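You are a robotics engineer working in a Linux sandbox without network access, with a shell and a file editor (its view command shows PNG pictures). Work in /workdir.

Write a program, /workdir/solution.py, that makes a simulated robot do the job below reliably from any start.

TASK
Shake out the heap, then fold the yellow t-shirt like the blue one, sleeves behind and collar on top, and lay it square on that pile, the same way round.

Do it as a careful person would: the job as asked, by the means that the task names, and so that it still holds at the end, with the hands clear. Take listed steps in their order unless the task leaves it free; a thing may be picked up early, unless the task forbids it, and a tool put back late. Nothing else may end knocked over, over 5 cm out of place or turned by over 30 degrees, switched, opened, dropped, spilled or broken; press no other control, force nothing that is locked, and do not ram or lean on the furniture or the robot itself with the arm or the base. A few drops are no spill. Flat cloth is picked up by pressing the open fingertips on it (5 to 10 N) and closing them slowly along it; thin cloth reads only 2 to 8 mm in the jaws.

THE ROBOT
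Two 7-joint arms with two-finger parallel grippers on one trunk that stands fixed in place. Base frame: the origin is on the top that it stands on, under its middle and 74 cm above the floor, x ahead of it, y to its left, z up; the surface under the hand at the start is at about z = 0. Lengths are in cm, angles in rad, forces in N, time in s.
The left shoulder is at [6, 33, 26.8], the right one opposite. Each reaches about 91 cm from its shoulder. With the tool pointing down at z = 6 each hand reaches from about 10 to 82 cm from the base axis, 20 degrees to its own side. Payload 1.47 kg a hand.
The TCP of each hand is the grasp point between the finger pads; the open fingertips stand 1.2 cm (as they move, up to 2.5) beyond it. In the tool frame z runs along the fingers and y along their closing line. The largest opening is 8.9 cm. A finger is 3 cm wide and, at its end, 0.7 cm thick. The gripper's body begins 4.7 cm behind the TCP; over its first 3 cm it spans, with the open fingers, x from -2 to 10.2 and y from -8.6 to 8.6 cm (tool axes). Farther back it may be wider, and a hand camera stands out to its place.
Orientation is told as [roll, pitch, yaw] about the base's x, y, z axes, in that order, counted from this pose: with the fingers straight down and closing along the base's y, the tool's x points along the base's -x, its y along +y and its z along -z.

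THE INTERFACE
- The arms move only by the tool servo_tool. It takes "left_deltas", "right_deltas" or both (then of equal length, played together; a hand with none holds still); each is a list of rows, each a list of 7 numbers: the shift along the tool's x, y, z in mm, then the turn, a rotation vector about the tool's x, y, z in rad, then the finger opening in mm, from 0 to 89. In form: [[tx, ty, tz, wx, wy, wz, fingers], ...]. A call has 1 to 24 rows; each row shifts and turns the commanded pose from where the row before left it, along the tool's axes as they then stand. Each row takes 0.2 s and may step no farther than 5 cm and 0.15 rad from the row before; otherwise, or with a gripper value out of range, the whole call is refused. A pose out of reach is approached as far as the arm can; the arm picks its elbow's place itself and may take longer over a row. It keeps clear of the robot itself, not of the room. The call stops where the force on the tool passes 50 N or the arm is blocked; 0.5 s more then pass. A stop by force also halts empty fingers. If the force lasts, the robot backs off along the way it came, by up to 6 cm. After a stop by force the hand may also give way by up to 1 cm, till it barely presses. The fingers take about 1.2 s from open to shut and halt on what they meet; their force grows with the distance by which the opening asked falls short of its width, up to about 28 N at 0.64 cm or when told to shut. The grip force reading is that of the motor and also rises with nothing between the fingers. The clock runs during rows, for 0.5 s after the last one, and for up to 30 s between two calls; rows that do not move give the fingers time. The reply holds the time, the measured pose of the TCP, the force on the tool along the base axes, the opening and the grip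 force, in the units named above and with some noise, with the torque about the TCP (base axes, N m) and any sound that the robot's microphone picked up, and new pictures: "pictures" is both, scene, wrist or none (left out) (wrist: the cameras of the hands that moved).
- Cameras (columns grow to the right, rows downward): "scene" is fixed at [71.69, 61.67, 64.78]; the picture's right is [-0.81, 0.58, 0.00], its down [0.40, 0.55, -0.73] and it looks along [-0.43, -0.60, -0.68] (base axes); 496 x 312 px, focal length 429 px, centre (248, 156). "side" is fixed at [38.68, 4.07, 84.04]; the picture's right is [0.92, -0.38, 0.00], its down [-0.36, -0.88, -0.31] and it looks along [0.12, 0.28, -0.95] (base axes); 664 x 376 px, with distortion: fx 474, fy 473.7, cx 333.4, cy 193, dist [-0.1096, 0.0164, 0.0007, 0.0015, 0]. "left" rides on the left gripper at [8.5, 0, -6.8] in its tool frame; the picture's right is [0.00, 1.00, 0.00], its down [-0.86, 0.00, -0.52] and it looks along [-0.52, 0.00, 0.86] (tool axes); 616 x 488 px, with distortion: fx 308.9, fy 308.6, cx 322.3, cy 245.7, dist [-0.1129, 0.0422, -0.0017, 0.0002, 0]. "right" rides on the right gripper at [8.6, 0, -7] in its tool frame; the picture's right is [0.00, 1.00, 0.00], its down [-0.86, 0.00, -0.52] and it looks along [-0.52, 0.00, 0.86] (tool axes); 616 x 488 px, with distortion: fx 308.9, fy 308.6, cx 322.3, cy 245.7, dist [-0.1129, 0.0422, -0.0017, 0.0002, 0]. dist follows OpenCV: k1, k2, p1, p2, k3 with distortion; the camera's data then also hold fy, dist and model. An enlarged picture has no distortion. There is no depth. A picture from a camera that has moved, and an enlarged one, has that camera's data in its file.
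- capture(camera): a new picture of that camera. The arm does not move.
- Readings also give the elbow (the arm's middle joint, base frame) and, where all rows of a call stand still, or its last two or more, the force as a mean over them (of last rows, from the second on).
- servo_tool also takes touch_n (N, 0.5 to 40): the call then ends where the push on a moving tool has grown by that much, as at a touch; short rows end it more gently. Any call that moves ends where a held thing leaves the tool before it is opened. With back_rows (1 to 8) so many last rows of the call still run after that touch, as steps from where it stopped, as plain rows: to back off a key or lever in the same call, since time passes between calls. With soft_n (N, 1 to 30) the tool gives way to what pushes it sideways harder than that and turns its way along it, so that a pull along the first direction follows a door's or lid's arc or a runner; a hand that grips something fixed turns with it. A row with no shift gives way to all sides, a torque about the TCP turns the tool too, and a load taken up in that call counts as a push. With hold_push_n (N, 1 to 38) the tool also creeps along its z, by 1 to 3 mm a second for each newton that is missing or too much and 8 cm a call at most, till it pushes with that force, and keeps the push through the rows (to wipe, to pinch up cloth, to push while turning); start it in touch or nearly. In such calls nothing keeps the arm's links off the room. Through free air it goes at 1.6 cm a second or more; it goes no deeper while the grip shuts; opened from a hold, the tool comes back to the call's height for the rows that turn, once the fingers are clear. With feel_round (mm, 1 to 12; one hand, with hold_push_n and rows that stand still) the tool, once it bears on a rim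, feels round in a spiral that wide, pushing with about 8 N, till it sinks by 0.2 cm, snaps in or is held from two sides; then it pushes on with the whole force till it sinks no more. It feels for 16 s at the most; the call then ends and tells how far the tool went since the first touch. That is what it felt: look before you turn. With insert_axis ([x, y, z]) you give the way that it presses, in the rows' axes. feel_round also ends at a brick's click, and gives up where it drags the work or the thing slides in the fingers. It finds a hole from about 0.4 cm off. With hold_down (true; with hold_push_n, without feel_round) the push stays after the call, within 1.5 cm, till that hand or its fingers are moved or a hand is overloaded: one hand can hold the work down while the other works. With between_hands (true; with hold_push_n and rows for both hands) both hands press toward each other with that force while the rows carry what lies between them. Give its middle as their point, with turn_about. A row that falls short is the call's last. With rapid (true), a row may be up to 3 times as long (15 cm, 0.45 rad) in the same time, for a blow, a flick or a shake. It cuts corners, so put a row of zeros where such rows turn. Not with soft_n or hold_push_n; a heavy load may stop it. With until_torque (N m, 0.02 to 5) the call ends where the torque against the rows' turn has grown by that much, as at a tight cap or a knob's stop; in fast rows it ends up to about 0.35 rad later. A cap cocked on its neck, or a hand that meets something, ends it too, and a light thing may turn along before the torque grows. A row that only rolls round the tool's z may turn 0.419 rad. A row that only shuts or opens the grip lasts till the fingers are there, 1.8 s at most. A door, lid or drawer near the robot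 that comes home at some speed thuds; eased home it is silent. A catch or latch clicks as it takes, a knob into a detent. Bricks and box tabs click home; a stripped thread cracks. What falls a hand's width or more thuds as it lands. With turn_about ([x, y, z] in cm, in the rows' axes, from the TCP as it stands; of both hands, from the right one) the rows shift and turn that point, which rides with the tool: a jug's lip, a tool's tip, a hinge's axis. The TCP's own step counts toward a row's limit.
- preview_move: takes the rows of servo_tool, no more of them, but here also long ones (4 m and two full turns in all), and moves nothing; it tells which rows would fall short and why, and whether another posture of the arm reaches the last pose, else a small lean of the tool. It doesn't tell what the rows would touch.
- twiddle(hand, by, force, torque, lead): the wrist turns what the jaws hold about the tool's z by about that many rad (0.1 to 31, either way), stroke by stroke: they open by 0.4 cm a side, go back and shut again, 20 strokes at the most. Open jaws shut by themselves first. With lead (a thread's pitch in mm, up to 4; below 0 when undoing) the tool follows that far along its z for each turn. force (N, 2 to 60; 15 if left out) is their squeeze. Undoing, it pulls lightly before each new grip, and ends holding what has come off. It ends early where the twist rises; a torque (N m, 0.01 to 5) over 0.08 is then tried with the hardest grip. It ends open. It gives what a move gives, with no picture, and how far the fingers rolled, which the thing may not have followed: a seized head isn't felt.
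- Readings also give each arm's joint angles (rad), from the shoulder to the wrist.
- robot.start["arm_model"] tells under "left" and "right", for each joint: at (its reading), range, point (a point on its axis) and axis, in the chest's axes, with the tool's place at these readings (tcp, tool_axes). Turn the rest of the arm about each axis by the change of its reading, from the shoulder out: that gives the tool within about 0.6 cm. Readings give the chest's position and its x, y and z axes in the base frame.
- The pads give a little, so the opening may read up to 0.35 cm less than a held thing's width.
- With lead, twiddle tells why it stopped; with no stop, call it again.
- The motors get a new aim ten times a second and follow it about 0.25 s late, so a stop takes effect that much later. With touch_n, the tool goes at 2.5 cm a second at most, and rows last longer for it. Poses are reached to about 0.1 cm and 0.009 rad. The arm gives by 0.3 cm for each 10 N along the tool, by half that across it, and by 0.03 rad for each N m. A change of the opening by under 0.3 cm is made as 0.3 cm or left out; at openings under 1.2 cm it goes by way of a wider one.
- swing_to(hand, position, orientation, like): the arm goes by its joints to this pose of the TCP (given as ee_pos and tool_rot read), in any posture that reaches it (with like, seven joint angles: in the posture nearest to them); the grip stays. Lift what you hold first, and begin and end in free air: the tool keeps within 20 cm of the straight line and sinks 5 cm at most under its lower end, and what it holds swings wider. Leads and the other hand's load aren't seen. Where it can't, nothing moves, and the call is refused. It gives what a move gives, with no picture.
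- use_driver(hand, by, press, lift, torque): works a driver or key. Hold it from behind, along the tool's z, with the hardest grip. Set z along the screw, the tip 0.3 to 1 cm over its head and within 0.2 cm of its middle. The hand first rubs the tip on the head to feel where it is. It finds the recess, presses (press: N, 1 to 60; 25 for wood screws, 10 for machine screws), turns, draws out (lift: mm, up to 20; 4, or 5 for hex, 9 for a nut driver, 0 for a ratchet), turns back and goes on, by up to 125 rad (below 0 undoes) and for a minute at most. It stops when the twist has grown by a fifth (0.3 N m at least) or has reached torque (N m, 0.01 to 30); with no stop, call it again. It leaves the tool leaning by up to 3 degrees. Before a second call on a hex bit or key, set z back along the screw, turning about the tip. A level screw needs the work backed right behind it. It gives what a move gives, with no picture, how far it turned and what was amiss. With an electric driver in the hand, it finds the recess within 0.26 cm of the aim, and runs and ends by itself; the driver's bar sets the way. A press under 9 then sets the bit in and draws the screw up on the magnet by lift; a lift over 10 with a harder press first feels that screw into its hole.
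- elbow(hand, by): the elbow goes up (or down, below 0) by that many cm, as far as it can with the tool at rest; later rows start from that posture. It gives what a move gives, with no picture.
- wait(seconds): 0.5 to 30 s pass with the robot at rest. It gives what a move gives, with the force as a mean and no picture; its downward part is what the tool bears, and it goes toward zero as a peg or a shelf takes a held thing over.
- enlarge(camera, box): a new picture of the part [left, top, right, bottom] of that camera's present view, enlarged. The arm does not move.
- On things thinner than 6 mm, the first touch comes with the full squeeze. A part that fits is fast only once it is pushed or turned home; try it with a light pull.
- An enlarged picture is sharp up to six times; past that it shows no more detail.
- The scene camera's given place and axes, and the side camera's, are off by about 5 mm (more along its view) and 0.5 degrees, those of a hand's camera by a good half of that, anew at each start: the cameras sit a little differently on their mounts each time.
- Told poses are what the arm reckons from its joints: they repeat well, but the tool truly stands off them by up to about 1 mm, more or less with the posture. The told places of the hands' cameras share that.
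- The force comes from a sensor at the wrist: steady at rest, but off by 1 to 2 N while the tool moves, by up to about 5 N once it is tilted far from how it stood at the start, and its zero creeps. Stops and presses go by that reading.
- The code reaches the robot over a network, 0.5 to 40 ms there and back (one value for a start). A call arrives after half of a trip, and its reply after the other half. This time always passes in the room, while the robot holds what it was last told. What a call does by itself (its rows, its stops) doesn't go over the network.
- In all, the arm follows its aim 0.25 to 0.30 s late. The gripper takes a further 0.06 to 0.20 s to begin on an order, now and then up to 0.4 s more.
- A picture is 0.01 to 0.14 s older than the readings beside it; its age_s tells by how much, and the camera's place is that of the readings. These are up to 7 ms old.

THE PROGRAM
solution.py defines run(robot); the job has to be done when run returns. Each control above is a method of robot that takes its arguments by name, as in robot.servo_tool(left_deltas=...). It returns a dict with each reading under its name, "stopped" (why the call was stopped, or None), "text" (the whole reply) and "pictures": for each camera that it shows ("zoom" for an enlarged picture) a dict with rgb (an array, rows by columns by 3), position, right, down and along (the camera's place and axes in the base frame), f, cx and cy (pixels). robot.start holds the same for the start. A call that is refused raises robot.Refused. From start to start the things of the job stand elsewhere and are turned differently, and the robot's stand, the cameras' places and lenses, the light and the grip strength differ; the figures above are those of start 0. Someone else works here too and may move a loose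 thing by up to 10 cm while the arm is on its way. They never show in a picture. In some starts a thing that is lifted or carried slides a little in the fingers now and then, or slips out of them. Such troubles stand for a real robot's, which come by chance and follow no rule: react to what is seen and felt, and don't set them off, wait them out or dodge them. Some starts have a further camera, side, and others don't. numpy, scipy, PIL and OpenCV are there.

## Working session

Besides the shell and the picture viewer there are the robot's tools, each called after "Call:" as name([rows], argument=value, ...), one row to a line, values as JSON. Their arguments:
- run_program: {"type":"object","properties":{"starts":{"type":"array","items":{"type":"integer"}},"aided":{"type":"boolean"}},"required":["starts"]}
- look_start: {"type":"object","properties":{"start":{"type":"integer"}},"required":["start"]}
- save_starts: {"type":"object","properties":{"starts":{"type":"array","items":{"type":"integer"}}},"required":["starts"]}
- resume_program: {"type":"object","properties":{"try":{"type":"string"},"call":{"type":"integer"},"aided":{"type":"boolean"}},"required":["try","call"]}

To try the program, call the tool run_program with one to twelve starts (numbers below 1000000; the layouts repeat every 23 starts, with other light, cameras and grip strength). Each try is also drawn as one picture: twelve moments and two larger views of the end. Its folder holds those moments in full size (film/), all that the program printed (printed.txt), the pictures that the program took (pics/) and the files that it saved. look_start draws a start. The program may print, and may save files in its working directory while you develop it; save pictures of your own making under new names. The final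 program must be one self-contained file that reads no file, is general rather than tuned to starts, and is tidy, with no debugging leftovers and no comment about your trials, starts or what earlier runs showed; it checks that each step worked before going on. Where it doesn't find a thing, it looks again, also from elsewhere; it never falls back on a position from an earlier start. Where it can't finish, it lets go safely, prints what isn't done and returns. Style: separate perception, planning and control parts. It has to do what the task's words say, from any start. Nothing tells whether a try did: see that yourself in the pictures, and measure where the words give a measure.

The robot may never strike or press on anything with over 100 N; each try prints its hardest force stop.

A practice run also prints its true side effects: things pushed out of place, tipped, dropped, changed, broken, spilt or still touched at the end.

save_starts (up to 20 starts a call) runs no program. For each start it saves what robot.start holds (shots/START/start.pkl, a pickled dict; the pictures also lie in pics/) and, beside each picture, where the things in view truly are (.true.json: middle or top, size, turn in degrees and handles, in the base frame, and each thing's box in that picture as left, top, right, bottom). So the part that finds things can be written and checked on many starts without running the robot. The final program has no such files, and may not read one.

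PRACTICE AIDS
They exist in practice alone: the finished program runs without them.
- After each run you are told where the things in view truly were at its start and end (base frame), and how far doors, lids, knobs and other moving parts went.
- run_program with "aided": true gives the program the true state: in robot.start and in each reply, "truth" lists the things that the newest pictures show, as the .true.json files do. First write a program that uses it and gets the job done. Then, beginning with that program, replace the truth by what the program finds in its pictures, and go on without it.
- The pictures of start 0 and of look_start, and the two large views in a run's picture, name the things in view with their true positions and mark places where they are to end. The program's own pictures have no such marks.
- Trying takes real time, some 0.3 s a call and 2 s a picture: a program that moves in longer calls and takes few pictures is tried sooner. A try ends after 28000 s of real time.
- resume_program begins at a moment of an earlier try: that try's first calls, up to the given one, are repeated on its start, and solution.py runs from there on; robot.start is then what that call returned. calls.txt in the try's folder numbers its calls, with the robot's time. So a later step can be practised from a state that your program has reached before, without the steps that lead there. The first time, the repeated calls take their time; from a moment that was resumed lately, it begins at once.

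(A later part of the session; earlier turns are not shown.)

View /workdir/view/a.png

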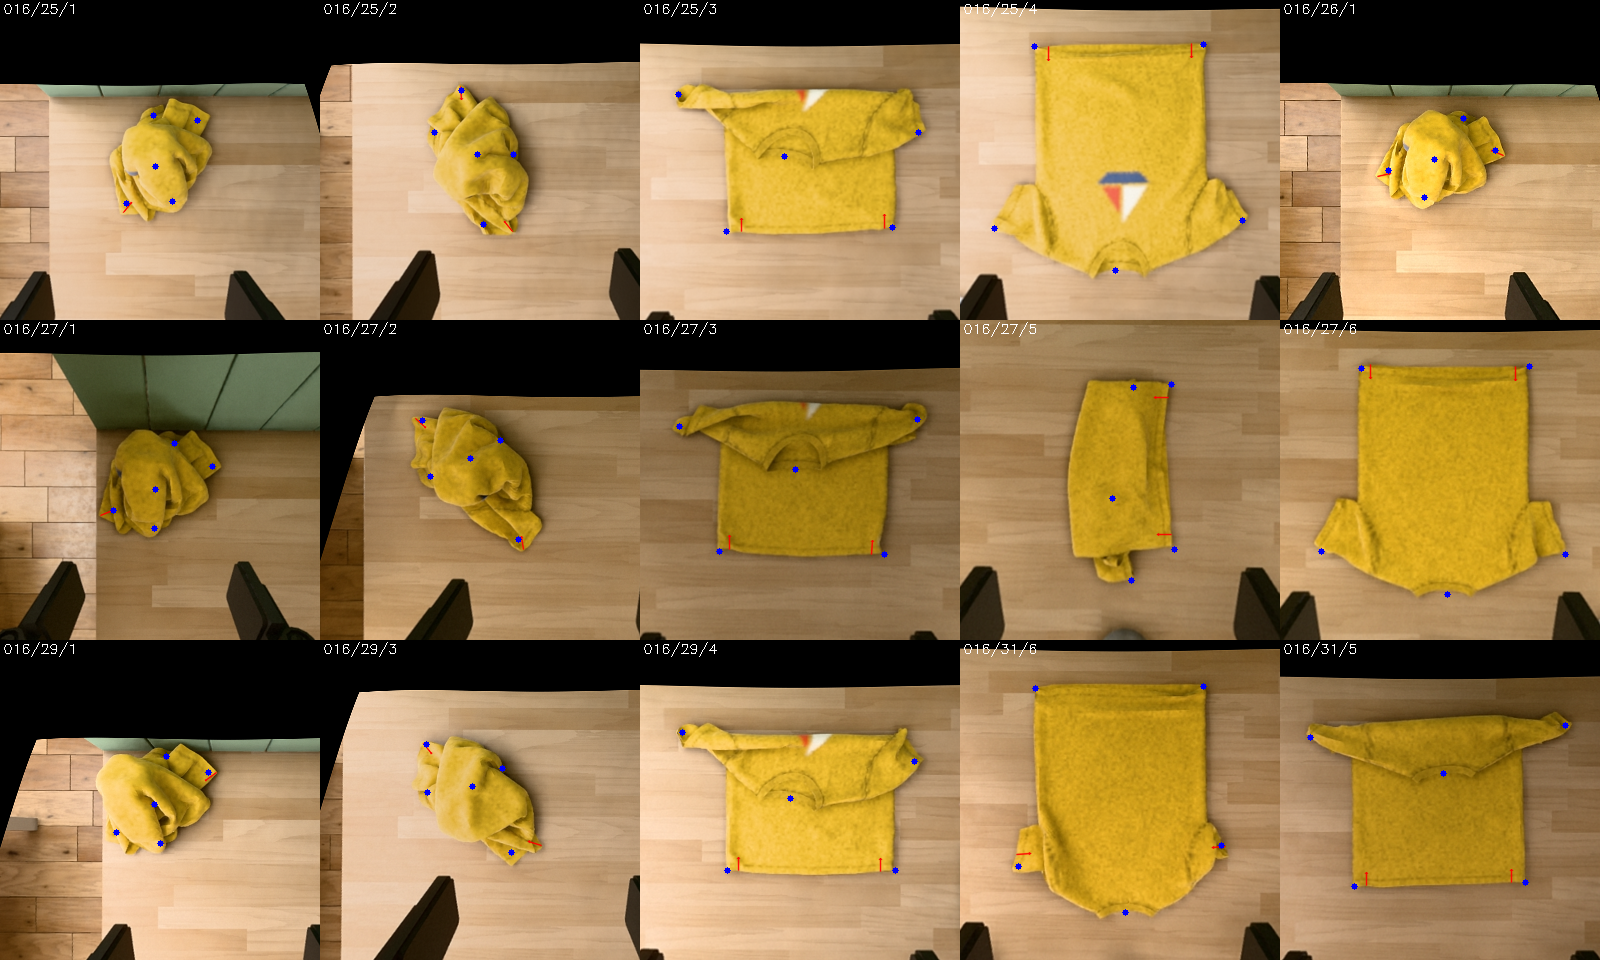

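```bash
cd /workdir && wc -l src/*.py dev/*.py && cat src/00_head.py src/10_perception.py
```

```text
    76 src/00_head.py
   362 src/10_perception.py
   282 src/20_planning.py
   171 src/40_control.py
   108 src/50_skills.py
   432 src/60_job.py
    77 dev/base.py
    19 dev/brief.py
    38 dev/cam.py
    56 dev/dbg.py
    31 dev/dbg2.py
    18 dev/e1.py
    11 dev/e10.py
    17 dev/e2.py
    35 dev/e3.py
    10 dev/e4.py
    44 dev/e5.py
    18 dev/e6.py
    37 dev/e7.py
    43 dev/e8.py
    42 dev/e9.py
    94 dev/f1.py
    26 dev/f2.py
     8 dev/info.py
    32 dev/kin.py
    22 dev/lib.py
    63 dev/mid.py
    86 dev/mock.py
    18 dev/mont.py
    15 dev/rows.py
    16 dev/seq.py
    12 dev/sheet.py
    12 dev/show.py
    72 dev/skills.py
    17 dev/skills2.py
     9 dev/t.py
    14 dev/util.py
    22 dev/zoom.py
  2465 total
"""Shake out a crumpled t-shirt, fold it like the one on the pile and lay it on that pile.

Lengths are in cm and angles in rad, in the robot's base frame; finger openings are in mm.
"""
import math
from contextlib import suppress
from dataclasses import dataclass, replace

import cv2
import numpy as np
from scipy import ndimage, stats
from scipy.spatial.transform import Rotation

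HANDS = ("left", "right")
UP = np.array([0.0, 0.0, 1.0])


class Trouble(Exception):
    """A step did not work."""


class Missed(Trouble):
    """A pinch did not take the cloth, which still lies much as it did."""


# ----------------------------------------------------------------------------- geometry

def unit(v):
    v = np.asarray(v, float)
    return v / max(np.linalg.norm(v), 1e-9)


def wrap(angle):
    return (angle + math.pi) % (2 * math.pi) - math.pi


def heading(v):
    return math.atan2(v[1], v[0])


def towards(angle):
    return np.array([math.cos(angle), math.sin(angle)])


def left_of(v):
    return np.array([-v[1], v[0]])


def at(xy, z):
    return np.array([xy[0], xy[1], z], float)


def turn(axis, angle):
    return cv2.Rodrigues(unit(axis) * float(angle))[0]


def turn_between(a, b):
    """Rotation vector of the shortest turn from one direction to another."""
    normal = np.cross(a, b)
    return unit(normal) * math.atan2(np.linalg.norm(normal), np.dot(a, b))


def tool_axes(fingers, camera_side):
    """Axes of a tool whose fingers point one way and whose camera stands out to a side."""
    z = unit(fingers)
    x = unit(camera_side - z * np.dot(camera_side, z))
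    return np.column_stack([x, np.cross(z, x), z])


def other(hand):
    return "right" if hand == "left" else "left"


def side_of(hand):
    return 1.0 if hand == "left" else -1.0


# ----------------------------------------------------------------------------- perception

CELL = 0.2
MAP_X, MAP_Y = (0.0, 86.0), (-76.0, 60.0)


def project(picture, points):
    """Pixels at which the points show; far outside the picture for those out of its view."""
    offset = np.asarray(points, float) - picture["position"]
    depth = offset @ np.asarray(picture["along"])
    x = offset @ np.asarray(picture["right"]) / np.maximum(depth, 1e-3)
    y = offset @ np.asarray(picture["down"]) / np.maximum(depth, 1e-3)
    r2 = np.minimum(x * x + y * y, 4.0)
    k1, k2, p1, p2, k3 = picture["dist"] if picture.get("dist") is not None else np.zeros(5)
    gain = 1 + r2 * (k1 + r2 * (k2 + r2 * k3))
    u = picture["cx"] + picture["f"] * (x * gain + 2 * p1 * x * y + p2 * (r2 + 2 * x * x))
    v = picture["cy"] + picture.get("fy", picture["f"]) * (y * gain + p1 * (r2 + 2 * y * y) + 2 * p2 * x * y)
    return np.where((depth > 0.5)[..., None], np.clip(np.stack([u, v], -1), -3e3, 3e3), -3e3)


def fingertip_reach(opening):
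    """How far the fingertips stand beyond the TCP at an opening."""
    return math.sqrt(5.5 ** 2 - (opening / 20 - 0.85) ** 2) - 3.0


def hidden_by_gripper(picture, pose):
    """Mask of the pixels that a gripper in this pose covers."""
    half, tip = pose.grip / 20, fingertip_reach(pose.grip)
    parts = [[(x, s * y, z) for x in (-1.8, 1.8) for y, z in outline] for s in (-1, 1) for outline in (
        ((half - 0.2, tip + 0.2), (half + 1.0, tip + 0.2), (half - 0.2, tip - 4.2), (half + 1.9, tip - 4.2)),
        ((half - 0.2, tip - 3.6), (half + 2.8, tip - 3.6), (0.0, -6.0), (half + 4.2, -5.5)))]
    parts.append([(x, y, z) for x in (-2.6, 2.9) for y in (-6, 6) for z in (-4.5, -6.5)])
    mask = np.zeros(picture["rgb"].shape[:2], np.uint8)
    for part in parts:
        pixels = project(picture, pose.p + np.array(part) @ pose.axes.T)
        pixels = pixels[pixels[:, 0] > -3e3]
        if len(pixels) > 2:
            cv2.fillConvexPoly(mask, cv2.convexHull(pixels.astype(np.int32)), 1)
    return mask > 0


def to_cells(xy):
    xy = np.asarray(xy, float)
    return np.stack([MAP_Y[1] - xy[..., 1], MAP_X[1] - xy[..., 0]], -1) / CELL


def to_table(cells):
    cells = np.asarray(cells, float) * CELL
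    return np.stack([MAP_X[1] - cells[..., 1], MAP_Y[1] - cells[..., 0]], -1)


MAP_SHAPE = (round((MAP_X[1] - MAP_X[0]) / CELL), round((MAP_Y[1] - MAP_Y[0]) / CELL))
MAP_POINTS = to_table(np.stack(np.meshgrid(np.arange(MAP_SHAPE[1]), np.arange(MAP_SHAPE[0])), -1))


def disc(radius):
    size = 2 * round(radius / CELL) + 1
    return cv2.getStructuringElement(cv2.MORPH_ELLIPSE, (size, size))


def grown(mask, by):
    grow = cv2.dilate if by > 0 else cv2.erode
    return grow(mask.astype(np.uint8), disc(abs(by))) > 0


def largest_part(mask):
    count, labels, parts, _ = cv2.connectedComponentsWithStats(mask.astype(np.uint8))
    return labels == 1 + np.argmax(parts[1:, cv2.CC_STAT_AREA]) if count > 1 else np.zeros_like(mask, bool)


def area_of(mask):
    return np.count_nonzero(mask) * CELL ** 2


def local_mean(values, mask, radius):
    weight = cv2.GaussianBlur(mask.astype(np.float32), (0, 0), radius / CELL)
    return cv2.GaussianBlur(np.where(mask, values, 0).astype(np.float32), (0, 0), radius / CELL) / (weight + 1e-6)


class TopView:
    """A picture redrawn as a map of a level plane."""

    def __init__(self, picture, height, gripper=None):
        self.picture, self.height, self.gripper = picture, height, gripper
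        points = np.dstack([MAP_POINTS, np.full(MAP_SHAPE, height)])
        pixels = project(picture, points).astype(np.float32)
        free = np.ones(picture["rgb"].shape[:2], bool) if gripper is None else ~hidden_by_gripper(picture, gripper)
        self.rgb = cv2.remap(picture["rgb"].astype(np.float32), pixels, None, cv2.INTER_LINEAR)
        self.seen = cv2.remap(free.astype(np.float32), pixels, None, cv2.INTER_LINEAR) > 0.99
        self.r, self.g, self.b = np.moveaxis(cv2.GaussianBlur(self.rgb, (0, 0), 0.8) + 6, -1, 0)

    def warmth(self):
        return (self.r - self.g) / (self.r + self.g)

    def yellowness(self):
        score = (self.g - self.b - 1.1 * np.abs(self.r - self.g)) / (self.r + self.g + self.b + 250)
        return np.where(self.seen & ((self.warmth() > 0.012) | (self.r > 245)), score, 0)

    def blueness(self):
        return np.where(self.seen & (self.b > self.g * 1.05) & (self.b > 45), (self.b - self.r) / (self.b + self.r), 0)

    def patch(self, score, floor):
        """The largest patch that stands out in a colour score, bounded half way to what lies next to it."""
        core = largest_part(grown(score > floor, -0.6))
        if area_of(core) < 8:
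            return None
        ring = grown(core, 6.0) & ~grown(core, 3.0) & self.seen
        around = np.median(score[ring]) if ring.any() else 0.0
        loose = score > around + 0.28 * (np.percentile(score[core], 60) - around)
        inside = largest_part(grown(loose, -0.6))
        if not inside.any():
            return None
        outside = ~grown(loose, 0.4) & self.seen
        level = (local_mean(score, inside, 1.0) + local_mean(score, outside, 1.0)) / 2
        return grown(inside, 0.2) | (loose & grown(inside, 1.6) & (score > level))


class Shape:
    """The outline of a piece of cloth on the map."""

    def __init__(self, mask, view):
        self.view = view
        self.mask = ndimage.binary_fill_holes(largest_part(mask))
        contours = cv2.findContours(self.mask.astype(np.uint8), cv2.RETR_EXTERNAL, cv2.CHAIN_APPROX_NONE)[0]
        self.outline = ndimage.gaussian_filter1d(to_table(max(contours, key=len)[:, 0]), 1.0, axis=0, mode="wrap")
        self.points = MAP_POINTS[self.mask]
        self.centre = self.points.mean(axis=0)
        self.area = area_of(self.mask)
        self.cut_off = np.count_nonzero(grown(self.mask, 0.4) & ~view.seen) * CELL / 2 > 2.0

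    def inward(self, xy, radius=4.0):
        """The way into the cloth from a point of its outline."""
        return unit(self.points[np.linalg.norm(self.points - xy, axis=1) < radius].mean(axis=0) - xy)

    def filled_angle(self, radius=3.5):
        """For each point of the outline, the angle that the cloth fills round it."""
        kernel = disc(radius).astype(np.float32)
        filled = cv2.filter2D(self.mask.astype(np.float32), -1, kernel / kernel.sum())
        cells = to_cells(self.outline)
        return 2 * math.pi * ndimage.map_coordinates(filled, [cells[:, 1], cells[:, 0]], order=1)

    def edge_on(self, xy, outward):
        """Where a line leaves the cloth, judged over the width of a finger."""
        offsets = self.points - xy
        near = offsets[np.abs(offsets @ left_of(outward)) < 1.5]
        if len(near) < 20:
            raise Trouble("the cloth is not where its edge was expected")
        return xy + outward * np.median(extents(near @ left_of(outward), near @ outward, 0.3)[2])


@dataclass
class Box:
    """A rectangle on the map; its own x runs along its axis and its own y to the left of that."""
    centre: np.ndarray
    axis: np.ndarray
    length: float
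    width: float

    def local(self, points):
        return (points - self.centre) @ np.column_stack([self.axis, left_of(self.axis)])

    def point(self, along, across=0.0):
        return self.centre + self.axis * along + left_of(self.axis) * across

    def corners(self):
        return np.array([self.point(a * self.length / 2, b * self.width / 2) for a in (1, -1) for b in (1, -1)])

    def overhang(self, points):
        return float((np.abs(self.local(points)) - (self.length / 2, self.width / 2)).max(initial=-np.inf))

    def contains(self, points):
        return (np.abs(self.local(points)) < (self.length / 2, self.width / 2)).all(axis=-1)


def extents(along, across, step=1.0):
    """For each slice along a cloud of points, its place and how far the cloud reaches to either side."""
    index = np.floor((along - along.min()) / step).astype(int)
    used = np.unique(index)
    return (along.min() + (used + 0.5) * step,
            ndimage.minimum(across, index, used), ndimage.maximum(across, index, used))


def fit_box(shape, axis):
    """The rectangle that the straight parts of an outline follow, with its axis near the given one."""
    angle = cv2.minAreaRect(shape.outline.astype(np.float32))[2]
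    axis = max((towards(math.radians(angle + 90 * k)) for k in range(4)), key=lambda a: a @ axis)
    for _ in range(2):
        along, across = Box(shape.centre, axis, 0, 0).local(shape.points).T
        places, right, left = extents(along, across)
        slope = stats.theilslopes(((right + left) / 2)[2:-2], places[2:-2])[0]
        axis = unit(axis + left_of(axis) * slope)
    box = Box(shape.centre, axis, 0, 0)
    along, across = box.local(shape.points).T
    _, right, left = extents(along, across)
    _, back, front = extents(across, along)
    right, left = np.median(right), np.median(left)
    back, front = np.percentile(back, 30), np.percentile(front, 70)
    return Box(box.point((back + front) / 2, (right + left) / 2), axis, front - back, left - right)


def find_shirt(view):
    """The yellow shirt's outline, its print included."""
    yellow = view.patch(view.yellowness(), 0.06)
    if yellow is None:
        return None
    hull = cv2.fillConvexPoly(np.zeros(MAP_SHAPE, np.uint8), cv2.convexHull(cv2.findNonZero(yellow.astype(np.uint8))), 1)
    blue = (view.blueness() > 0.1) & (hull > 0)
    pale = (view.warmth() < 0.045) & (view.b > 0.72 * view.g) & (view.g > np.median(view.g[yellow])) & (hull > 0)
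    whole = cv2.morphologyEx((yellow | blue | pale).astype(np.uint8), cv2.MORPH_CLOSE, disc(0.4)) > 0
    shape = Shape(whole, view)
    shape.printed = area_of(grown(shape.mask & ~yellow, -0.4))
    return shape


def find_pile(view):
    blue = view.patch(view.blueness(), 0.2)
    return Shape(blue, view) if blue is not None and area_of(blue) > 120 else None


def height_between(first, second):
    """Height of a flat thing, from where it seems to lie in two views."""
    rays = []
    for shape in (first, second):
        eye = np.asarray(shape.view.picture["position"], float)
        slope = (shape.centre - eye[:2]) / (shape.view.height - eye[2])
        rays.append((eye[:2] - slope * eye[2], slope))
    gap, closing = rays[0][0] - rays[1][0], rays[0][1] - rays[1][1]
    return float(-(gap @ closing) / (closing @ closing))


def folded_box(shape):
    """The rectangle of a folded shirt, its axis pointing to the collar, which lies darker at one edge."""
    shade = shape.view.rgb.sum(axis=2)
    inner = grown(shape.mask, -1.0)
    creases = np.abs(local_mean(shade, inner, 0.25) - local_mean(shade, inner, 1.2))[inner]

    def collar_at(axis):
        box = fit_box(shape, axis)
        along, across = box.local(MAP_POINTS[inner]).T
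        return creases[(along > box.length / 2 - 7) & (np.abs(across) < 4.5)].mean()

    axis = fit_box(shape, towards(0)).axis
    return fit_box(shape, max((axis, left_of(axis), -axis, -left_of(axis)), key=collar_at))


def collar_offset(shape, box):
    """How far to the left of a folded shirt's middle the dark arc of its neckline lies."""
    shade = cv2.GaussianBlur(np.log(shape.view.rgb[..., :2].sum(axis=2) + 10), (0, 0), 0.7)
    low, middle = np.meshgrid(np.arange(-7, -2, CELL) + box.length / 2, np.arange(-5, 5.1, CELL))
    angles = np.linspace(-1.15, 1.15, 25)

    def on_arcs(wide, deep, shift):
        along = low[..., None] + deep - (deep + shift) * np.cos(angles)
        across = middle[..., None] + (wide + shift) * np.sin(angles)
        cells = to_cells(box.point(along[..., None], across[..., None]))
        return ndimage.map_coordinates(shade, [cells[..., 1], cells[..., 0]], order=1)

    grooves = [(on_arcs(wide, deep, 0.5) + on_arcs(wide, deep, -0.5)) / 2 - on_arcs(wide, deep, 0.0)
               for wide in (4.0, 4.6, 5.2) for deep in (3.5, 4.5, 5.5)]
    return float(middle.flat[np.argmax(np.clip(grooves, -0.02, 0.05).mean(axis=-1).max(axis=0))])


def uncovered_pile(shape):
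    """Points of the pile that show beside a shirt that lies on it."""
    return MAP_POINTS[largest_part(grown((shape.view.blueness() > 0.2) & ~shape.mask, -0.4))]


def free_depth(view):
    """How far ahead the wooden top is seen to go: up to the wall, or to the end of the view."""
    rows = np.flatnonzero((view.seen.sum(axis=1) > 100) & (MAP_POINTS[:, 0, 0] > 45))[::-1]
    if len(rows) < 20:
        return 0.0
    warmth = view.warmth()
    profile = np.array([np.median(warmth[row, view.seen[row]]) for row in rows])
    beyond = np.flatnonzero(ndimage.maximum_filter1d(profile, 7) < 0.02)
    return float(MAP_POINTS[rows[beyond[0] if len(beyond) else -1], 0, 0]) - 3 * CELL


@dataclass
class Body:
    """The body of a shirt whose hem lies free; it rises from the middle of the hem towards the collar."""
    hem: np.ndarray
    rise: np.ndarray
    width: float
    length: float
    misfit: float

    def local(self, points):
        return (points - self.hem) @ np.column_stack([self.rise, left_of(self.rise)])

    def point(self, up, across=0.0):
        return self.hem + self.rise * up + left_of(self.rise) * across


def body_along(shape, rise, width):
    """Reads the end of an outline that lies against a direction as a hem with two side seams."""
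    up, across = Body(shape.centre, rise, 0, 0, 0).local(shape.points[::3]).T
    lower = up < up.min() + 0.62 * width
    places, right, left = (part[3:-1] for part in extents(up[lower], across[lower]))
    if len(places) < 8:
        return None, 0.0
    middle, span = np.median(left + right) / 2, np.median(left - right)
    central = np.abs(across - middle) < span / 2 - 2
    if span < 10 or np.count_nonzero(central) < 300:
        return None, 0.0
    sideways, hem, top = (part[1:-1] for part in extents(across[central], up[central]))
    misfit = np.std(left) + np.std(right) + np.std(hem) + max(0.0, abs(span - width) - 0.1 * width) / 2
    skew = (np.polyfit(places, (left + right) / 2, 1)[0] - np.polyfit(sideways, hem, 1)[0]) / 2
    origin = shape.centre + rise * np.median(hem) + left_of(rise) * middle
    return Body(origin, rise, span, np.percentile(top, 80) - np.median(hem), misfit), skew


def find_body(shape, width):
    """The body that fits an outline best, for a shirt of about this width."""
    trials = [body_along(shape, towards(angle), width) for angle in np.arange(0, 2 * math.pi, 0.1)]
    trials = [trial for trial in trials if trial[0]]
    if not trials:
        return None
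    body, skew = min(trials, key=lambda trial: trial[0].misfit)
    return body_along(shape, unit(body.rise + left_of(body.rise) * np.clip(skew, -0.1, 0.1)), width)[0] or body


def neck_of(shape, body):
    """The middle of the neckline, which dips between the two points of the collar."""
    up, across = body.local(shape.points).T
    places, _, top = extents(across, up, 0.4)
    high = top > top.max() - 3.5
    places, top = places[high], top[high]
    hull = cv2.convexHull(np.c_[np.r_[places, places[[0, -1]]], top.tolist() + [-99, -99]].astype(np.float32))[:, 0]
    rim = hull[hull[:, 1] > -99]
    rim = rim[np.argsort(rim[:, 0])]
    dip = np.interp(places, *rim.T) - top
    worth = [np.sum(dip[(places > a[0]) & (places < b[0])]) * (abs(b[1] - a[1]) < 0.3 * (b[0] - a[0]))
             for a, b in zip(rim, rim[1:])]
    first, last = rim[np.argmax(worth):][:2, 0] if worth and max(worth) > 5 else places[[0, -1]]
    return body.point(top.max(), (first + last) / 2)


def refit_body(shape, body):
    """Finds a flat body again in a new outline, its axis through the middle of the neck."""
    expected = body.width
    for _ in range(2):
        found, skew = body_along(shape, body.rise, body.width)
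        if found is None or found.misfit > 8 or abs(found.width - expected) > 4.0:
            raise Trouble("the shirt does not lie as it should for the next fold")
        body = replace(found, rise=unit(found.rise + left_of(found.rise) * np.clip(skew, -0.1, 0.1)))
    return replace(body, rise=unit(neck_of(shape, body) - body.hem))


def refit_folded_body(shape, body, side, width):
    """Finds a body again of which only one side is still open, and which is about this wide now."""
    rest = refit_body(shape, replace(body, width=width))
    body = replace(body, hem=rest.point(0.0, side * (rest.width - body.width) / 2))
    return replace(body, rise=unit(neck_of(shape, body) - body.hem))


def reach_of_sleeve(shape, body, side):
    """How far a sleeve stands out from the side seam, and how far above the hem its end lies."""
    up, across = body.local(shape.points).T
    out = np.where(up > 0.5 * body.length, side * across - body.width / 2, -np.inf)
    return out.max(), up[out > out.max() - 2.5].mean()
```

```bash
cd /workdir && cat src/20_planning.py src/40_control.py
```

```text
# ----------------------------------------------------------------------------- planning

OPEN, SHUT = 89.0, 0.0
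CAMERA_ON_TOOL, CAMERA_TILT = np.array([8.55, 0.0, -6.9]), 0.543
WRIST_BEHIND_TCP, WRIST_OFFSET = 26.9, 7.6
SHELF_DEPTH, SHELF_UNDERSIDE, HEADROOM = 22.0, 60.0, 82.0

# The hand as balls in the tool frame: fingers, knuckles, camera, body and wrist.
HAND_BALLS = np.array([(0, 0, 0, 3.5), (0, 6.5, -6.5, 2.8), (0, -6.5, -6.5, 2.8), (8.2, 0, -7.5, 2.8),
                       (0, 0, -13, 6.5), (0, 0, -20, 6.0), (0, 0, -27, 6.5)])

LEANS = np.array([(x, y) for x in np.arange(-20, 21) for y in np.arange(-20, 21) if x * x + y * y <= 400]) * 0.05


def lean_turns(leans):
    """The turns that make fingers lean by these level vectors, whose length is the angle."""
    return Rotation.from_rotvec(np.cross(-UP, np.c_[leans, np.zeros(len(leans))])).as_matrix()


LEAN_TURNS = lean_turns(LEANS)


@dataclass
class Pose:
    """Place, axes and finger opening of a tool; None keeps what was before."""
    p: np.ndarray = None
    axes: np.ndarray = None
    grip: float = None
    strain: float = 0.0

    @property
    def lean(self):
        return unit(self.axes[:2, 2]) * math.acos(np.clip(-self.axes[2, 2], -1, 1))

    def after(self, before):
        return Pose(before.p if self.p is None else np.asarray(self.p, float),
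                    before.axes if self.axes is None else self.axes,
                    before.grip if self.grip is None else self.grip)


def upright(facing):
    """Axes of a tool that points straight down, its camera standing out towards a heading."""
    return tool_axes(-UP, at(towards(facing), 0.0))


def rows_unit(vectors):
    return vectors / np.maximum(np.linalg.norm(vectors, axis=-1, keepdims=True), 1e-9)


def hand_for(y):
    """The hand that works alone at a place this far to the left."""
    return "right" if y < -15 else "left"


def viewing_pose(eye, target):
    """Tool pose that puts the hand's camera at the eye, aimed at the target."""
    axes = tool_axes(np.subtract(target, eye), np.array([1.0, 0.0, 0.0])) @ turn((0, 1, 0), CAMERA_TILT)
    return Pose(np.asarray(eye, float) - axes @ CAMERA_ON_TOOL, axes, OPEN)


def wrist_spin(shoulder, tcp, axes):
    """How far the wrist is turned from the middle of its range, and where the middle has the camera."""
    fingers = axes[..., 2]
    outward = rows_unit((tcp - WRIST_BEHIND_TCP * fingers - shoulder) * (1, 1, 0)) + 0.15 * UP
    neutral = rows_unit(outward - fingers * np.sum(outward * fingers, axis=-1, keepdims=True))
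    camera = axes[..., 0]
    return np.arctan2(np.sum(camera * np.cross(fingers, neutral), axis=-1), np.sum(camera * neutral, axis=-1)), neutral


class Room:
    """Chooses tool poses that the arms reach and that keep clear of the wall and of the shelf above its foot."""

    def __init__(self, shoulders, wall):
        self.shoulders, self.wall = shoulders, wall

    def strain(self, hand, tcp, axes):
        """By how many cm each of these poses asks too much of the arm or of the room, and of the wrist."""
        spin, neutral = wrist_spin(self.shoulders[hand], tcp, axes)
        reach = np.linalg.norm(tcp - WRIST_BEHIND_TCP * axes[:, :, 2] - WRIST_OFFSET * neutral - self.shoulders[hand], axis=1)
        balls = tcp[:, None] + np.einsum("nij,kj->nki", axes, HAND_BALLS[:, :3])
        front, top = balls[..., 0] + HAND_BALLS[:, 3], balls[..., 2] + HAND_BALLS[:, 3]
        shelf = np.minimum(front - (self.wall - SHELF_DEPTH), top - SHELF_UNDERSIDE)
        excess = [reach - 62.5, 18.5 - reach, front.max(axis=1) - (self.wall - 1.0), shelf.max(axis=1),
                  top.max(axis=1) - HEADROOM]
        return np.maximum(excess, 0).sum(axis=0), 10 * np.maximum(np.abs(spin) - 2.7, 0)

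    def pose(self, hand, tip, facing, lean=(0.0, 0.0), grip=SHUT, level=False):
        """The pose that has the fingertips at a point, with the fingers leaning as near to a wish as can be.

        The point's height is that of the fingertips' lowest corner; level keeps both fingertips equally high.
        """
        leans = np.outer(np.arange(-12, 13) * 0.05, towards(facing)) if level else LEANS
        axes = (lean_turns(leans) if level else LEAN_TURNS) @ upright(facing)
        drop = 1.5 * np.abs(axes[:, 2, 0]) + (grip / 20 + 0.6) * np.abs(axes[:, 2, 1])
        tcp = np.asarray(tip, float) + np.outer(drop, UP) - axes[:, :, 2] * fingertip_reach(grip)
        strain, twist = self.strain(hand, tcp, axes)
        best = np.argmin(strain + np.sum((leans - lean) ** 2, axis=1))
        return Pose(tcp[best], axes[best], grip, float(strain[best] + twist[best]))


@dataclass
class Grasp:
    """A pinch over an edge of the cloth: one finger stands on it, depth inside the edge, the other beside it.

    The jaws read the least width or more if they have taken all the layers that are meant.
    """
    edge: np.ndarray
    inward: np.ndarray
    depth: float = 2.3
    gap: float = 2.0
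    floor: float = 0.0
    thickness: float = 0.3
    least: float = 0.15
    lean: tuple = (0.0, 0.0)
    facing: float = None

    @property
    def spot(self):
        return self.edge + self.inward * self.depth

    @property
    def opening(self):
        return min(OPEN, 10 * (self.depth + self.gap))

    def pose(self, room, hand):
        height = self.floor + self.thickness
        shut = room.pose(hand, at(self.spot, height), self.facing, self.lean, level=True)
        middle = self.spot - self.inward * self.opening / 20
        pose = room.pose(hand, at(middle, height), self.facing, shut.lean, self.opening, level=True)
        return replace(pose, strain=max(pose.strain, shut.strain))


def edge_grasp(shape, xy, outward, **details):
    return Grasp(shape.edge_on(xy, outward), -outward, **details)


def tip_grasp(shape, tip):
    return Grasp(tip, shape.inward(tip), depth=2.8, thickness=0.4)


def aim(room, hand, grasp, later=(), avoid=None):
    """Settles which way the camera faces in a grasp; returns the strain of the better way.

    later lists the points, with the turn, that the hand goes to next; avoid is where the other hand stands.
    """
    def judged(facing):
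        pose = replace(grasp, facing=facing).pose(room, hand)
        strain = pose.strain + sum(room.pose(hand, point, facing + by).strain for point, by in later)
        crowding = 0.0 if avoid is None else max(0.0, 18.0 - np.linalg.norm(grasp.spot + 8.5 * towards(facing) - avoid))
        spin = abs(wrist_spin(room.shoulders[hand], pose.p, pose.axes)[0])
        return strain + crowding + 3 * (1 + pose.axes[2, 2]) + 0.1 * spin, strain, facing

    _, strain, grasp.facing = min(judged(heading(grasp.inward) + by) for by in (-math.pi / 2, math.pi / 2))
    return strain


def aim_freely(room, hand, grasp, later=(), avoid=None):
    """Like aim, but the fingers may also close at a slant to the way into the cloth."""
    options = [replace(grasp, inward=towards(heading(grasp.inward) + by)) for by in (0, -0.3, 0.3, -0.6, 0.6)]
    strains = [aim(room, hand, option, later, avoid) for option in options]
    best = int(np.argmin(np.array(strains) + (0, 0.1, 0.1, 0.3, 0.3)))
    return options[best], strains[best]


def farthest_tips(shape):
    """The two pointed places of an outline that lie farthest apart, the left one first."""
    points, bluntness = shape.outline[::2], shape.filled_angle()[::2]
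    worth = np.linalg.norm(points[:, None] - points, axis=2) - 1.5 * (bluntness[:, None] + bluntness)
    return sorted(points[list(np.unravel_index(np.argmax(worth), worth.shape))], key=lambda p: -p[1])


def tip_towards(shape, distances):
    """The pointed place of an outline for which a distance is largest."""
    return shape.outline[np.argmax(distances - 1.0 * shape.filled_angle())]


def hem_grasps(shape, body):
    """Grasps at the two corners of the hem, the left one first."""
    grasps = [edge_grasp(shape, body.point(5.0, side * (body.width / 2 - 2.3)), -body.rise) for side in (1, -1)]
    return sorted(grasps, key=lambda grasp: -grasp.edge[1])


def sleeve_grasp(shape, body, side, deeper):
    reach, up = reach_of_sleeve(shape, body, side)
    up = np.clip(up, 0.6 * body.length, 0.76 * body.length)
    return edge_grasp(shape, body.point(up), left_of(body.rise) * side, depth=np.clip(reach - 0.5, 1.8, 2.4) + deeper)


def corner_lines(shape, box, along):
    """For each hand, a point just inside its side of a folded shirt whose axis points away from the robot."""
    lengthwise, across = box.local(shape.points).T
    band = across[np.abs(lengthwise - along) < 1.0]
    if not len(band):
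        raise Trouble("the shirt has lost its shape")
    middle, half = (band.max() + band.min()) / 2, max(np.ptp(band) / 2 - 2.1, 6.4)
    return {h: box.point(along, middle + side_of(h) * half) for h in HANDS}


def side_fold(room, shape, body, side, width, deeper):
    """Grasps at a sleeve and at the hem, and where they go to fold that side in to a width."""
    outward, line = left_of(body.rise) * side, width / 2 - 0.15 + 0.2 * side
    near = "left" if outward[1] > 0 else "right"
    grasps = {near: sleeve_grasp(shape, body, side, deeper),
              other(near): edge_grasp(shape, body.point(2.6), outward, depth=2.0 + deeper)}
    heights = {near: 1.5 if side > 0 else 2.1, other(near): 1.5}
    ends = {h: at(grasp.spot - 2 * outward * (side * body.local(grasp.spot)[1] - line), heights[h])
            for h, grasp in grasps.items()}
    for hand, grasp in grasps.items():
        aim(room, hand, grasp, [(ends[hand], 0.0)], grasps[other(hand)].spot)
    return grasps, ends


def half_fold(shape, strip, deeper):
    """Grasps at the shoulders of a strip, and where they go so as to end just short of its hem."""
    grasps, ends = {}, {}
    for hand, point in corner_lines(shape, strip, 4.5 - strip.length / 2).items():
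        side = side_of(hand)
        slant = heading(strip.axis) - side * 0.2
        grasps[hand] = grasp = Grasp(shape.edge_on(point, -strip.axis), towards(slant), 2.8 + deeper, thickness=0.5,
                                     facing=slant + side * math.pi / 2, lean=-left_of(strip.axis) * side * 0.1)
        ends[hand] = at(strip.point(strip.length / 2 - grasp.depth - 1.0, strip.local(grasp.spot)[1]), 2.3)
    return grasps, ends


def corner_grasps(shape, packet, hem, reaching, deeper):
    """Grasps at the two corners by the collar that take the hem underneath too.

    Both cameras face the pile, and the hand that has to reach across to it leans away from the other.
    """
    facing, grasps = heading(packet.axis) - side_of(reaching) * math.pi / 2, {}
    for hand, point in corner_lines(shape, packet, packet.length / 2 - 4.5).items():
        edge = shape.edge_on(point, packet.axis)
        depth = 4.0 + deeper + np.clip((edge - hem) @ packet.axis, 0.0, 2.0)
        grasps[hand] = Grasp(edge, -packet.axis, depth, gap=1.8, thickness=0.9, least=0.42, facing=facing,
                             lean=towards(facing) * (0.3 if hand == reaching else -0.05))
    return grasps


def squaring_turn(left, right):
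    """The turn that sets two hands side by side."""
    return wrap(math.pi / 2 - heading(left - right))


def laying_path(hang, run):
    """Points (way made, height) along which a hanging cloth is drawn down flat over a run."""
    return [(min(1.5, run - hang + 1), hang), (0.45 * hang, 0.6 * hang), (0.82 * hang, 0.26 * hang),
            (run - 0.06 * hang, 0.08 * hang), (run, 0.0)]


def folding_path(start, end, count=8):
    """Points of an arch along which the fingertips carry an edge over a fold."""
    rise = 0.36 * np.linalg.norm(end[:2] - start) + 0.5
    return [at(start + (end[:2] - start) * (1 - math.cos(a)) / 2, rise * math.sin(a) + 0.4 + (end[2] - 0.4) * a / math.pi)
            for a in np.arange(1, count + 1) * math.pi / count]


def misplacement(packet, pile):
    """By how much the edges of a folded shirt lie off those of the pile at the worst corner."""
    return float(np.abs(pile.local(packet.corners()) - pile.local(pile.corners())).max())


def folding_flaws(shape, packet, pile):
    """The ways in which a folded shirt may be untidy, each with its share of what is allowed."""
    roundness = max(np.linalg.norm(shape.outline - corner, axis=1).min() for corner in packet.corners())
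    return {"it differs from the pile in size": max(abs(packet.length - pile.length), abs(packet.width - pile.width)) / 2.5,
            "something sticks out": packet.overhang(shape.outline) / 1.4,
            "it is not square": roundness / 3.2,
            "its collar is not in the middle": abs(collar_offset(shape, packet)) / 3.2,
            "its front is not on top": 20.0 / max(shape.printed, 1.0)}


def stacking_flaws(shape, packet, pile):
    off = max(misplacement(packet, pile), packet.overhang(uncovered_pile(shape)))
    return {**folding_flaws(shape, packet, pile), "it does not lie square on the pile": off / 2.5}


def reject(flaws, allowance):
    found = [flaw for flaw, share in flaws.items() if share > allowance]
    if found:
        raise Trouble("the folded shirt is not right: " + ", ".join(found))

# ----------------------------------------------------------------------------- control

FINGERS_DOWN = np.diag([-1.0, 1.0, -1.0])
ROWS_PER_CALL, ROW_TURN = 24, 0.135


class Arm:
    """Kinematics of one arm."""

    def __init__(self, model, chest):
        self.readings = np.array(model["at"])
        self.limits = np.array(model["range"])
        self.points = np.array(model["point"]) + chest
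        self.joint_axes = np.array([unit(a) for a in model["axis"]])
        self.tcp = np.array(model["tcp"]) + chest
        self.tool = np.array(model["tool_axes"]).T
        self.shoulder = self.points[0]

    def forward(self, angles):
        axes, shift, points, joint_axes = np.eye(3), np.zeros(3), [], []
        for point, axis, change in zip(self.points, self.joint_axes, angles - self.readings):
            points.append(axes @ point + shift)
            joint_axes.append(axes @ axis)
            step = turn(axis, change)
            shift = shift + axes @ (point - step @ point)
            axes = axes @ step
        return axes @ self.tcp + shift, axes @ self.tool, np.array(points), np.array(joint_axes)

    def posture(self, p, axes):
        """Joint angles for a pose with the elbow up, and the distance by which they miss it."""
        sense = self.joint_axes[0][2]
        angles = np.array([sense * heading(p - self.shoulder), -0.2, 0, 1.9, 0, 1.2, sense * self.spin(p, axes)])
        for _ in range(40):
            tcp, tool, points, joint_axes = self.forward(angles)
            error = np.r_[(p - tcp) / 30, Rotation.from_matrix(axes @ tool.T).as_rotvec()]
            if np.linalg.norm(error) < 1e-3:
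                break
            jacobian = np.vstack([np.cross(joint_axes, tcp - points).T / 30, joint_axes.T])
            inverse = jacobian.T @ np.linalg.inv(jacobian @ jacobian.T + 1e-3 * np.eye(6))
            step = inverse @ error - (np.eye(7) - inverse @ jacobian)[:, 2] * 0.3 * angles[2]
            angles = np.clip(angles + step * min(1, 0.4 / np.abs(step).max()), *self.limits.T)
        return angles, 30 * np.linalg.norm(error)

    def spin(self, p, axes):
        return float(wrist_spin(self.shoulder, p, axes)[0])

    def sweep(self, start, end):
        """The turn between two poses as a tilt and a roll that stays within the wrist's range."""
        tilt = turn_between(start.axes[:, 2], end.axes[:, 2])
        tilted = cv2.Rodrigues(tilt)[0] @ start.axes
        roll = math.atan2(end.axes[:, 0] @ tilted[:, 1], end.axes[:, 0] @ tilted[:, 0])
        spins = [self.spin(start.p + (end.p - start.p) * k, self.axes_at(start, tilt, roll, k))
                 for k in np.linspace(0, 1, 7)]
        return tilt, roll + spins[-1] - np.unwrap(spins)[-1]

    @staticmethod
    def axes_at(start, tilt, roll, share):
        return cv2.Rodrigues(tilt * share)[0] @ start.axes @ turn(UP, roll * share)


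class Hands:
    """Moves both tools along poses in the base frame and keeps the newest readings."""

    def __init__(self, robot):
        self.robot = robot
        self.reading = robot.start
        chest = np.array(robot.start["chest position"])
        self.arm = {h: Arm(robot.start["arm_model"][h], chest) for h in HANDS}
        self.grip = {h: OPEN for h in HANDS}

    def call(self, control, **arguments):
        try:
            reply = getattr(self.robot, control)(**arguments)
        except self.robot.Refused as refusal:
            raise Trouble(f"{control} was refused: {refusal}") from refusal
        if "left_ee_pos" in reply:
            self.reading = reply
        return reply

    @property
    def time(self):
        return self.reading["t"]

    def pose(self, hand):
        angles = self.reading[hand + "_tool_rot"]
        axes = Rotation.from_euler("xyz", angles).as_matrix() @ FINGERS_DOWN
        return Pose(np.array(self.reading[hand + "_ee_pos"], float), axes, self.grip[hand])

    def width(self, hand):
        return self.reading[hand + "_width"]

    def picture(self, camera):
        return self.call("capture", camera=camera)["pictures"][camera]

    def tip(self, hand):
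        pose = self.pose(hand)
        return pose.p + pose.axes[:, 2] * fingertip_reach(pose.grip)

    def holds(self, hand):
        return self.grip[hand] == SHUT and self.width(hand) > 0.03

    def play(self, paths, **options):
        """Runs one row for each pose of the paths; tells whether a touch that was asked for ended it."""
        done, shortfalls = 0, 0
        while done < len(next(iter(paths.values()))):
            parts = {h: path[done:done + ROWS_PER_CALL] for h, path in paths.items()}
            rows = {h + "_deltas": self.rows(h, part, 149.0 if options.get("rapid") else 49.9) for h, part in parts.items()}
            stopped = self.call("servo_tool", **rows, **options)["stopped"]
            for h, part in parts.items():
                self.grip[h] = part[-1].grip if not stopped or part[0].grip == part[-1].grip else self.opening(h)
            if stopped and "touch_n" in options and not any(word in stopped for word in ("limit", "blocked", "left the")):
                return True
            if stopped:
                raise Trouble(stopped)
            misses = np.max([[np.linalg.norm(self.pose(h).p - pose.p) for pose in part] for h, part in parts.items()], axis=0)
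            if misses[-1] < 1.5 or "hold_push_n" in options:
                done += len(misses)
                continue
            shortfalls += 1
            if shortfalls > 2:
                raise Trouble("an arm cannot follow its path")
            done += min(int(np.argmin(misses)) + 1, len(misses) - 1)
        return False

    def opening(self, hand):
        return min(OPEN, 10 * self.width(hand)) if self.width(hand) > 1.5 else SHUT

    def rows(self, hand, path, longest):
        before, rows = self.pose(hand), []
        for pose in path:
            shift = before.axes.T @ (pose.p - before.p) * 10
            rotation = Rotation.from_matrix(before.axes.T @ pose.axes).as_rotvec()
            rotation *= min(1.0, 0.149 / max(np.linalg.norm(rotation), 1e-9))
            shift *= min(1.0, longest / max(np.linalg.norm(shift), 1e-9))
            rows.append([float(v) for v in (*shift, *rotation, pose.grip)])
            before = Pose(before.p + before.axes @ shift / 10, before.axes @ cv2.Rodrigues(rotation)[0])
        return rows

    def paths(self, legs, step):
        """Poses along straight legs; each leg maps hands to goals and may name its own step."""
        hands = [h for h in HANDS if any(h in leg for leg in legs)]
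        now = {h: self.pose(h) for h in hands}
        paths = {h: [] for h in hands}
        for leg in legs:
            goals = {h: leg.get(h, Pose()).after(now[h]) for h in hands}
            sweeps = {h: self.arm[h].sweep(now[h], goals[h]) for h in hands}
            count = max(max(np.linalg.norm(goals[h].p - now[h].p) / leg.get("step", step),
                            math.hypot(np.linalg.norm(sweeps[h][0]), sweeps[h][1]) / ROW_TURN) for h in hands)
            count = max(1, math.ceil(count))
            for h in hands:
                paths[h] += [Pose(now[h].p + (goals[h].p - now[h].p) * k / count,
                                  Arm.axes_at(now[h], *sweeps[h], k / count), goals[h].grip)
                             for k in range(1, count + 1)]
            now = goals
        return paths

    def move(self, *legs, step=4.2, **options):
        return self.play(self.paths(legs, step), **options)

    def raise_elbow(self, hand):
        """Keeps the elbow over the line from shoulder to wrist, out of the other arm's way."""
        if abs(self.reading[hand + "_joint angles"][2]) > 0.4:
            self.call("elbow", hand=hand, by=30.0)

    def swing(self, hand, pose):
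        """Goes to a pose by the joints, into the posture with the elbow up."""
        angles, _ = self.arm[hand].posture(pose.p, pose.axes)
        rpy = Rotation.from_matrix(pose.axes @ FINGERS_DOWN).as_euler("xyz")
        self.call("swing_to", hand=hand, position=[float(v) for v in pose.p],
                  orientation=[float(v) for v in rpy], like=[float(v) for v in angles])
```

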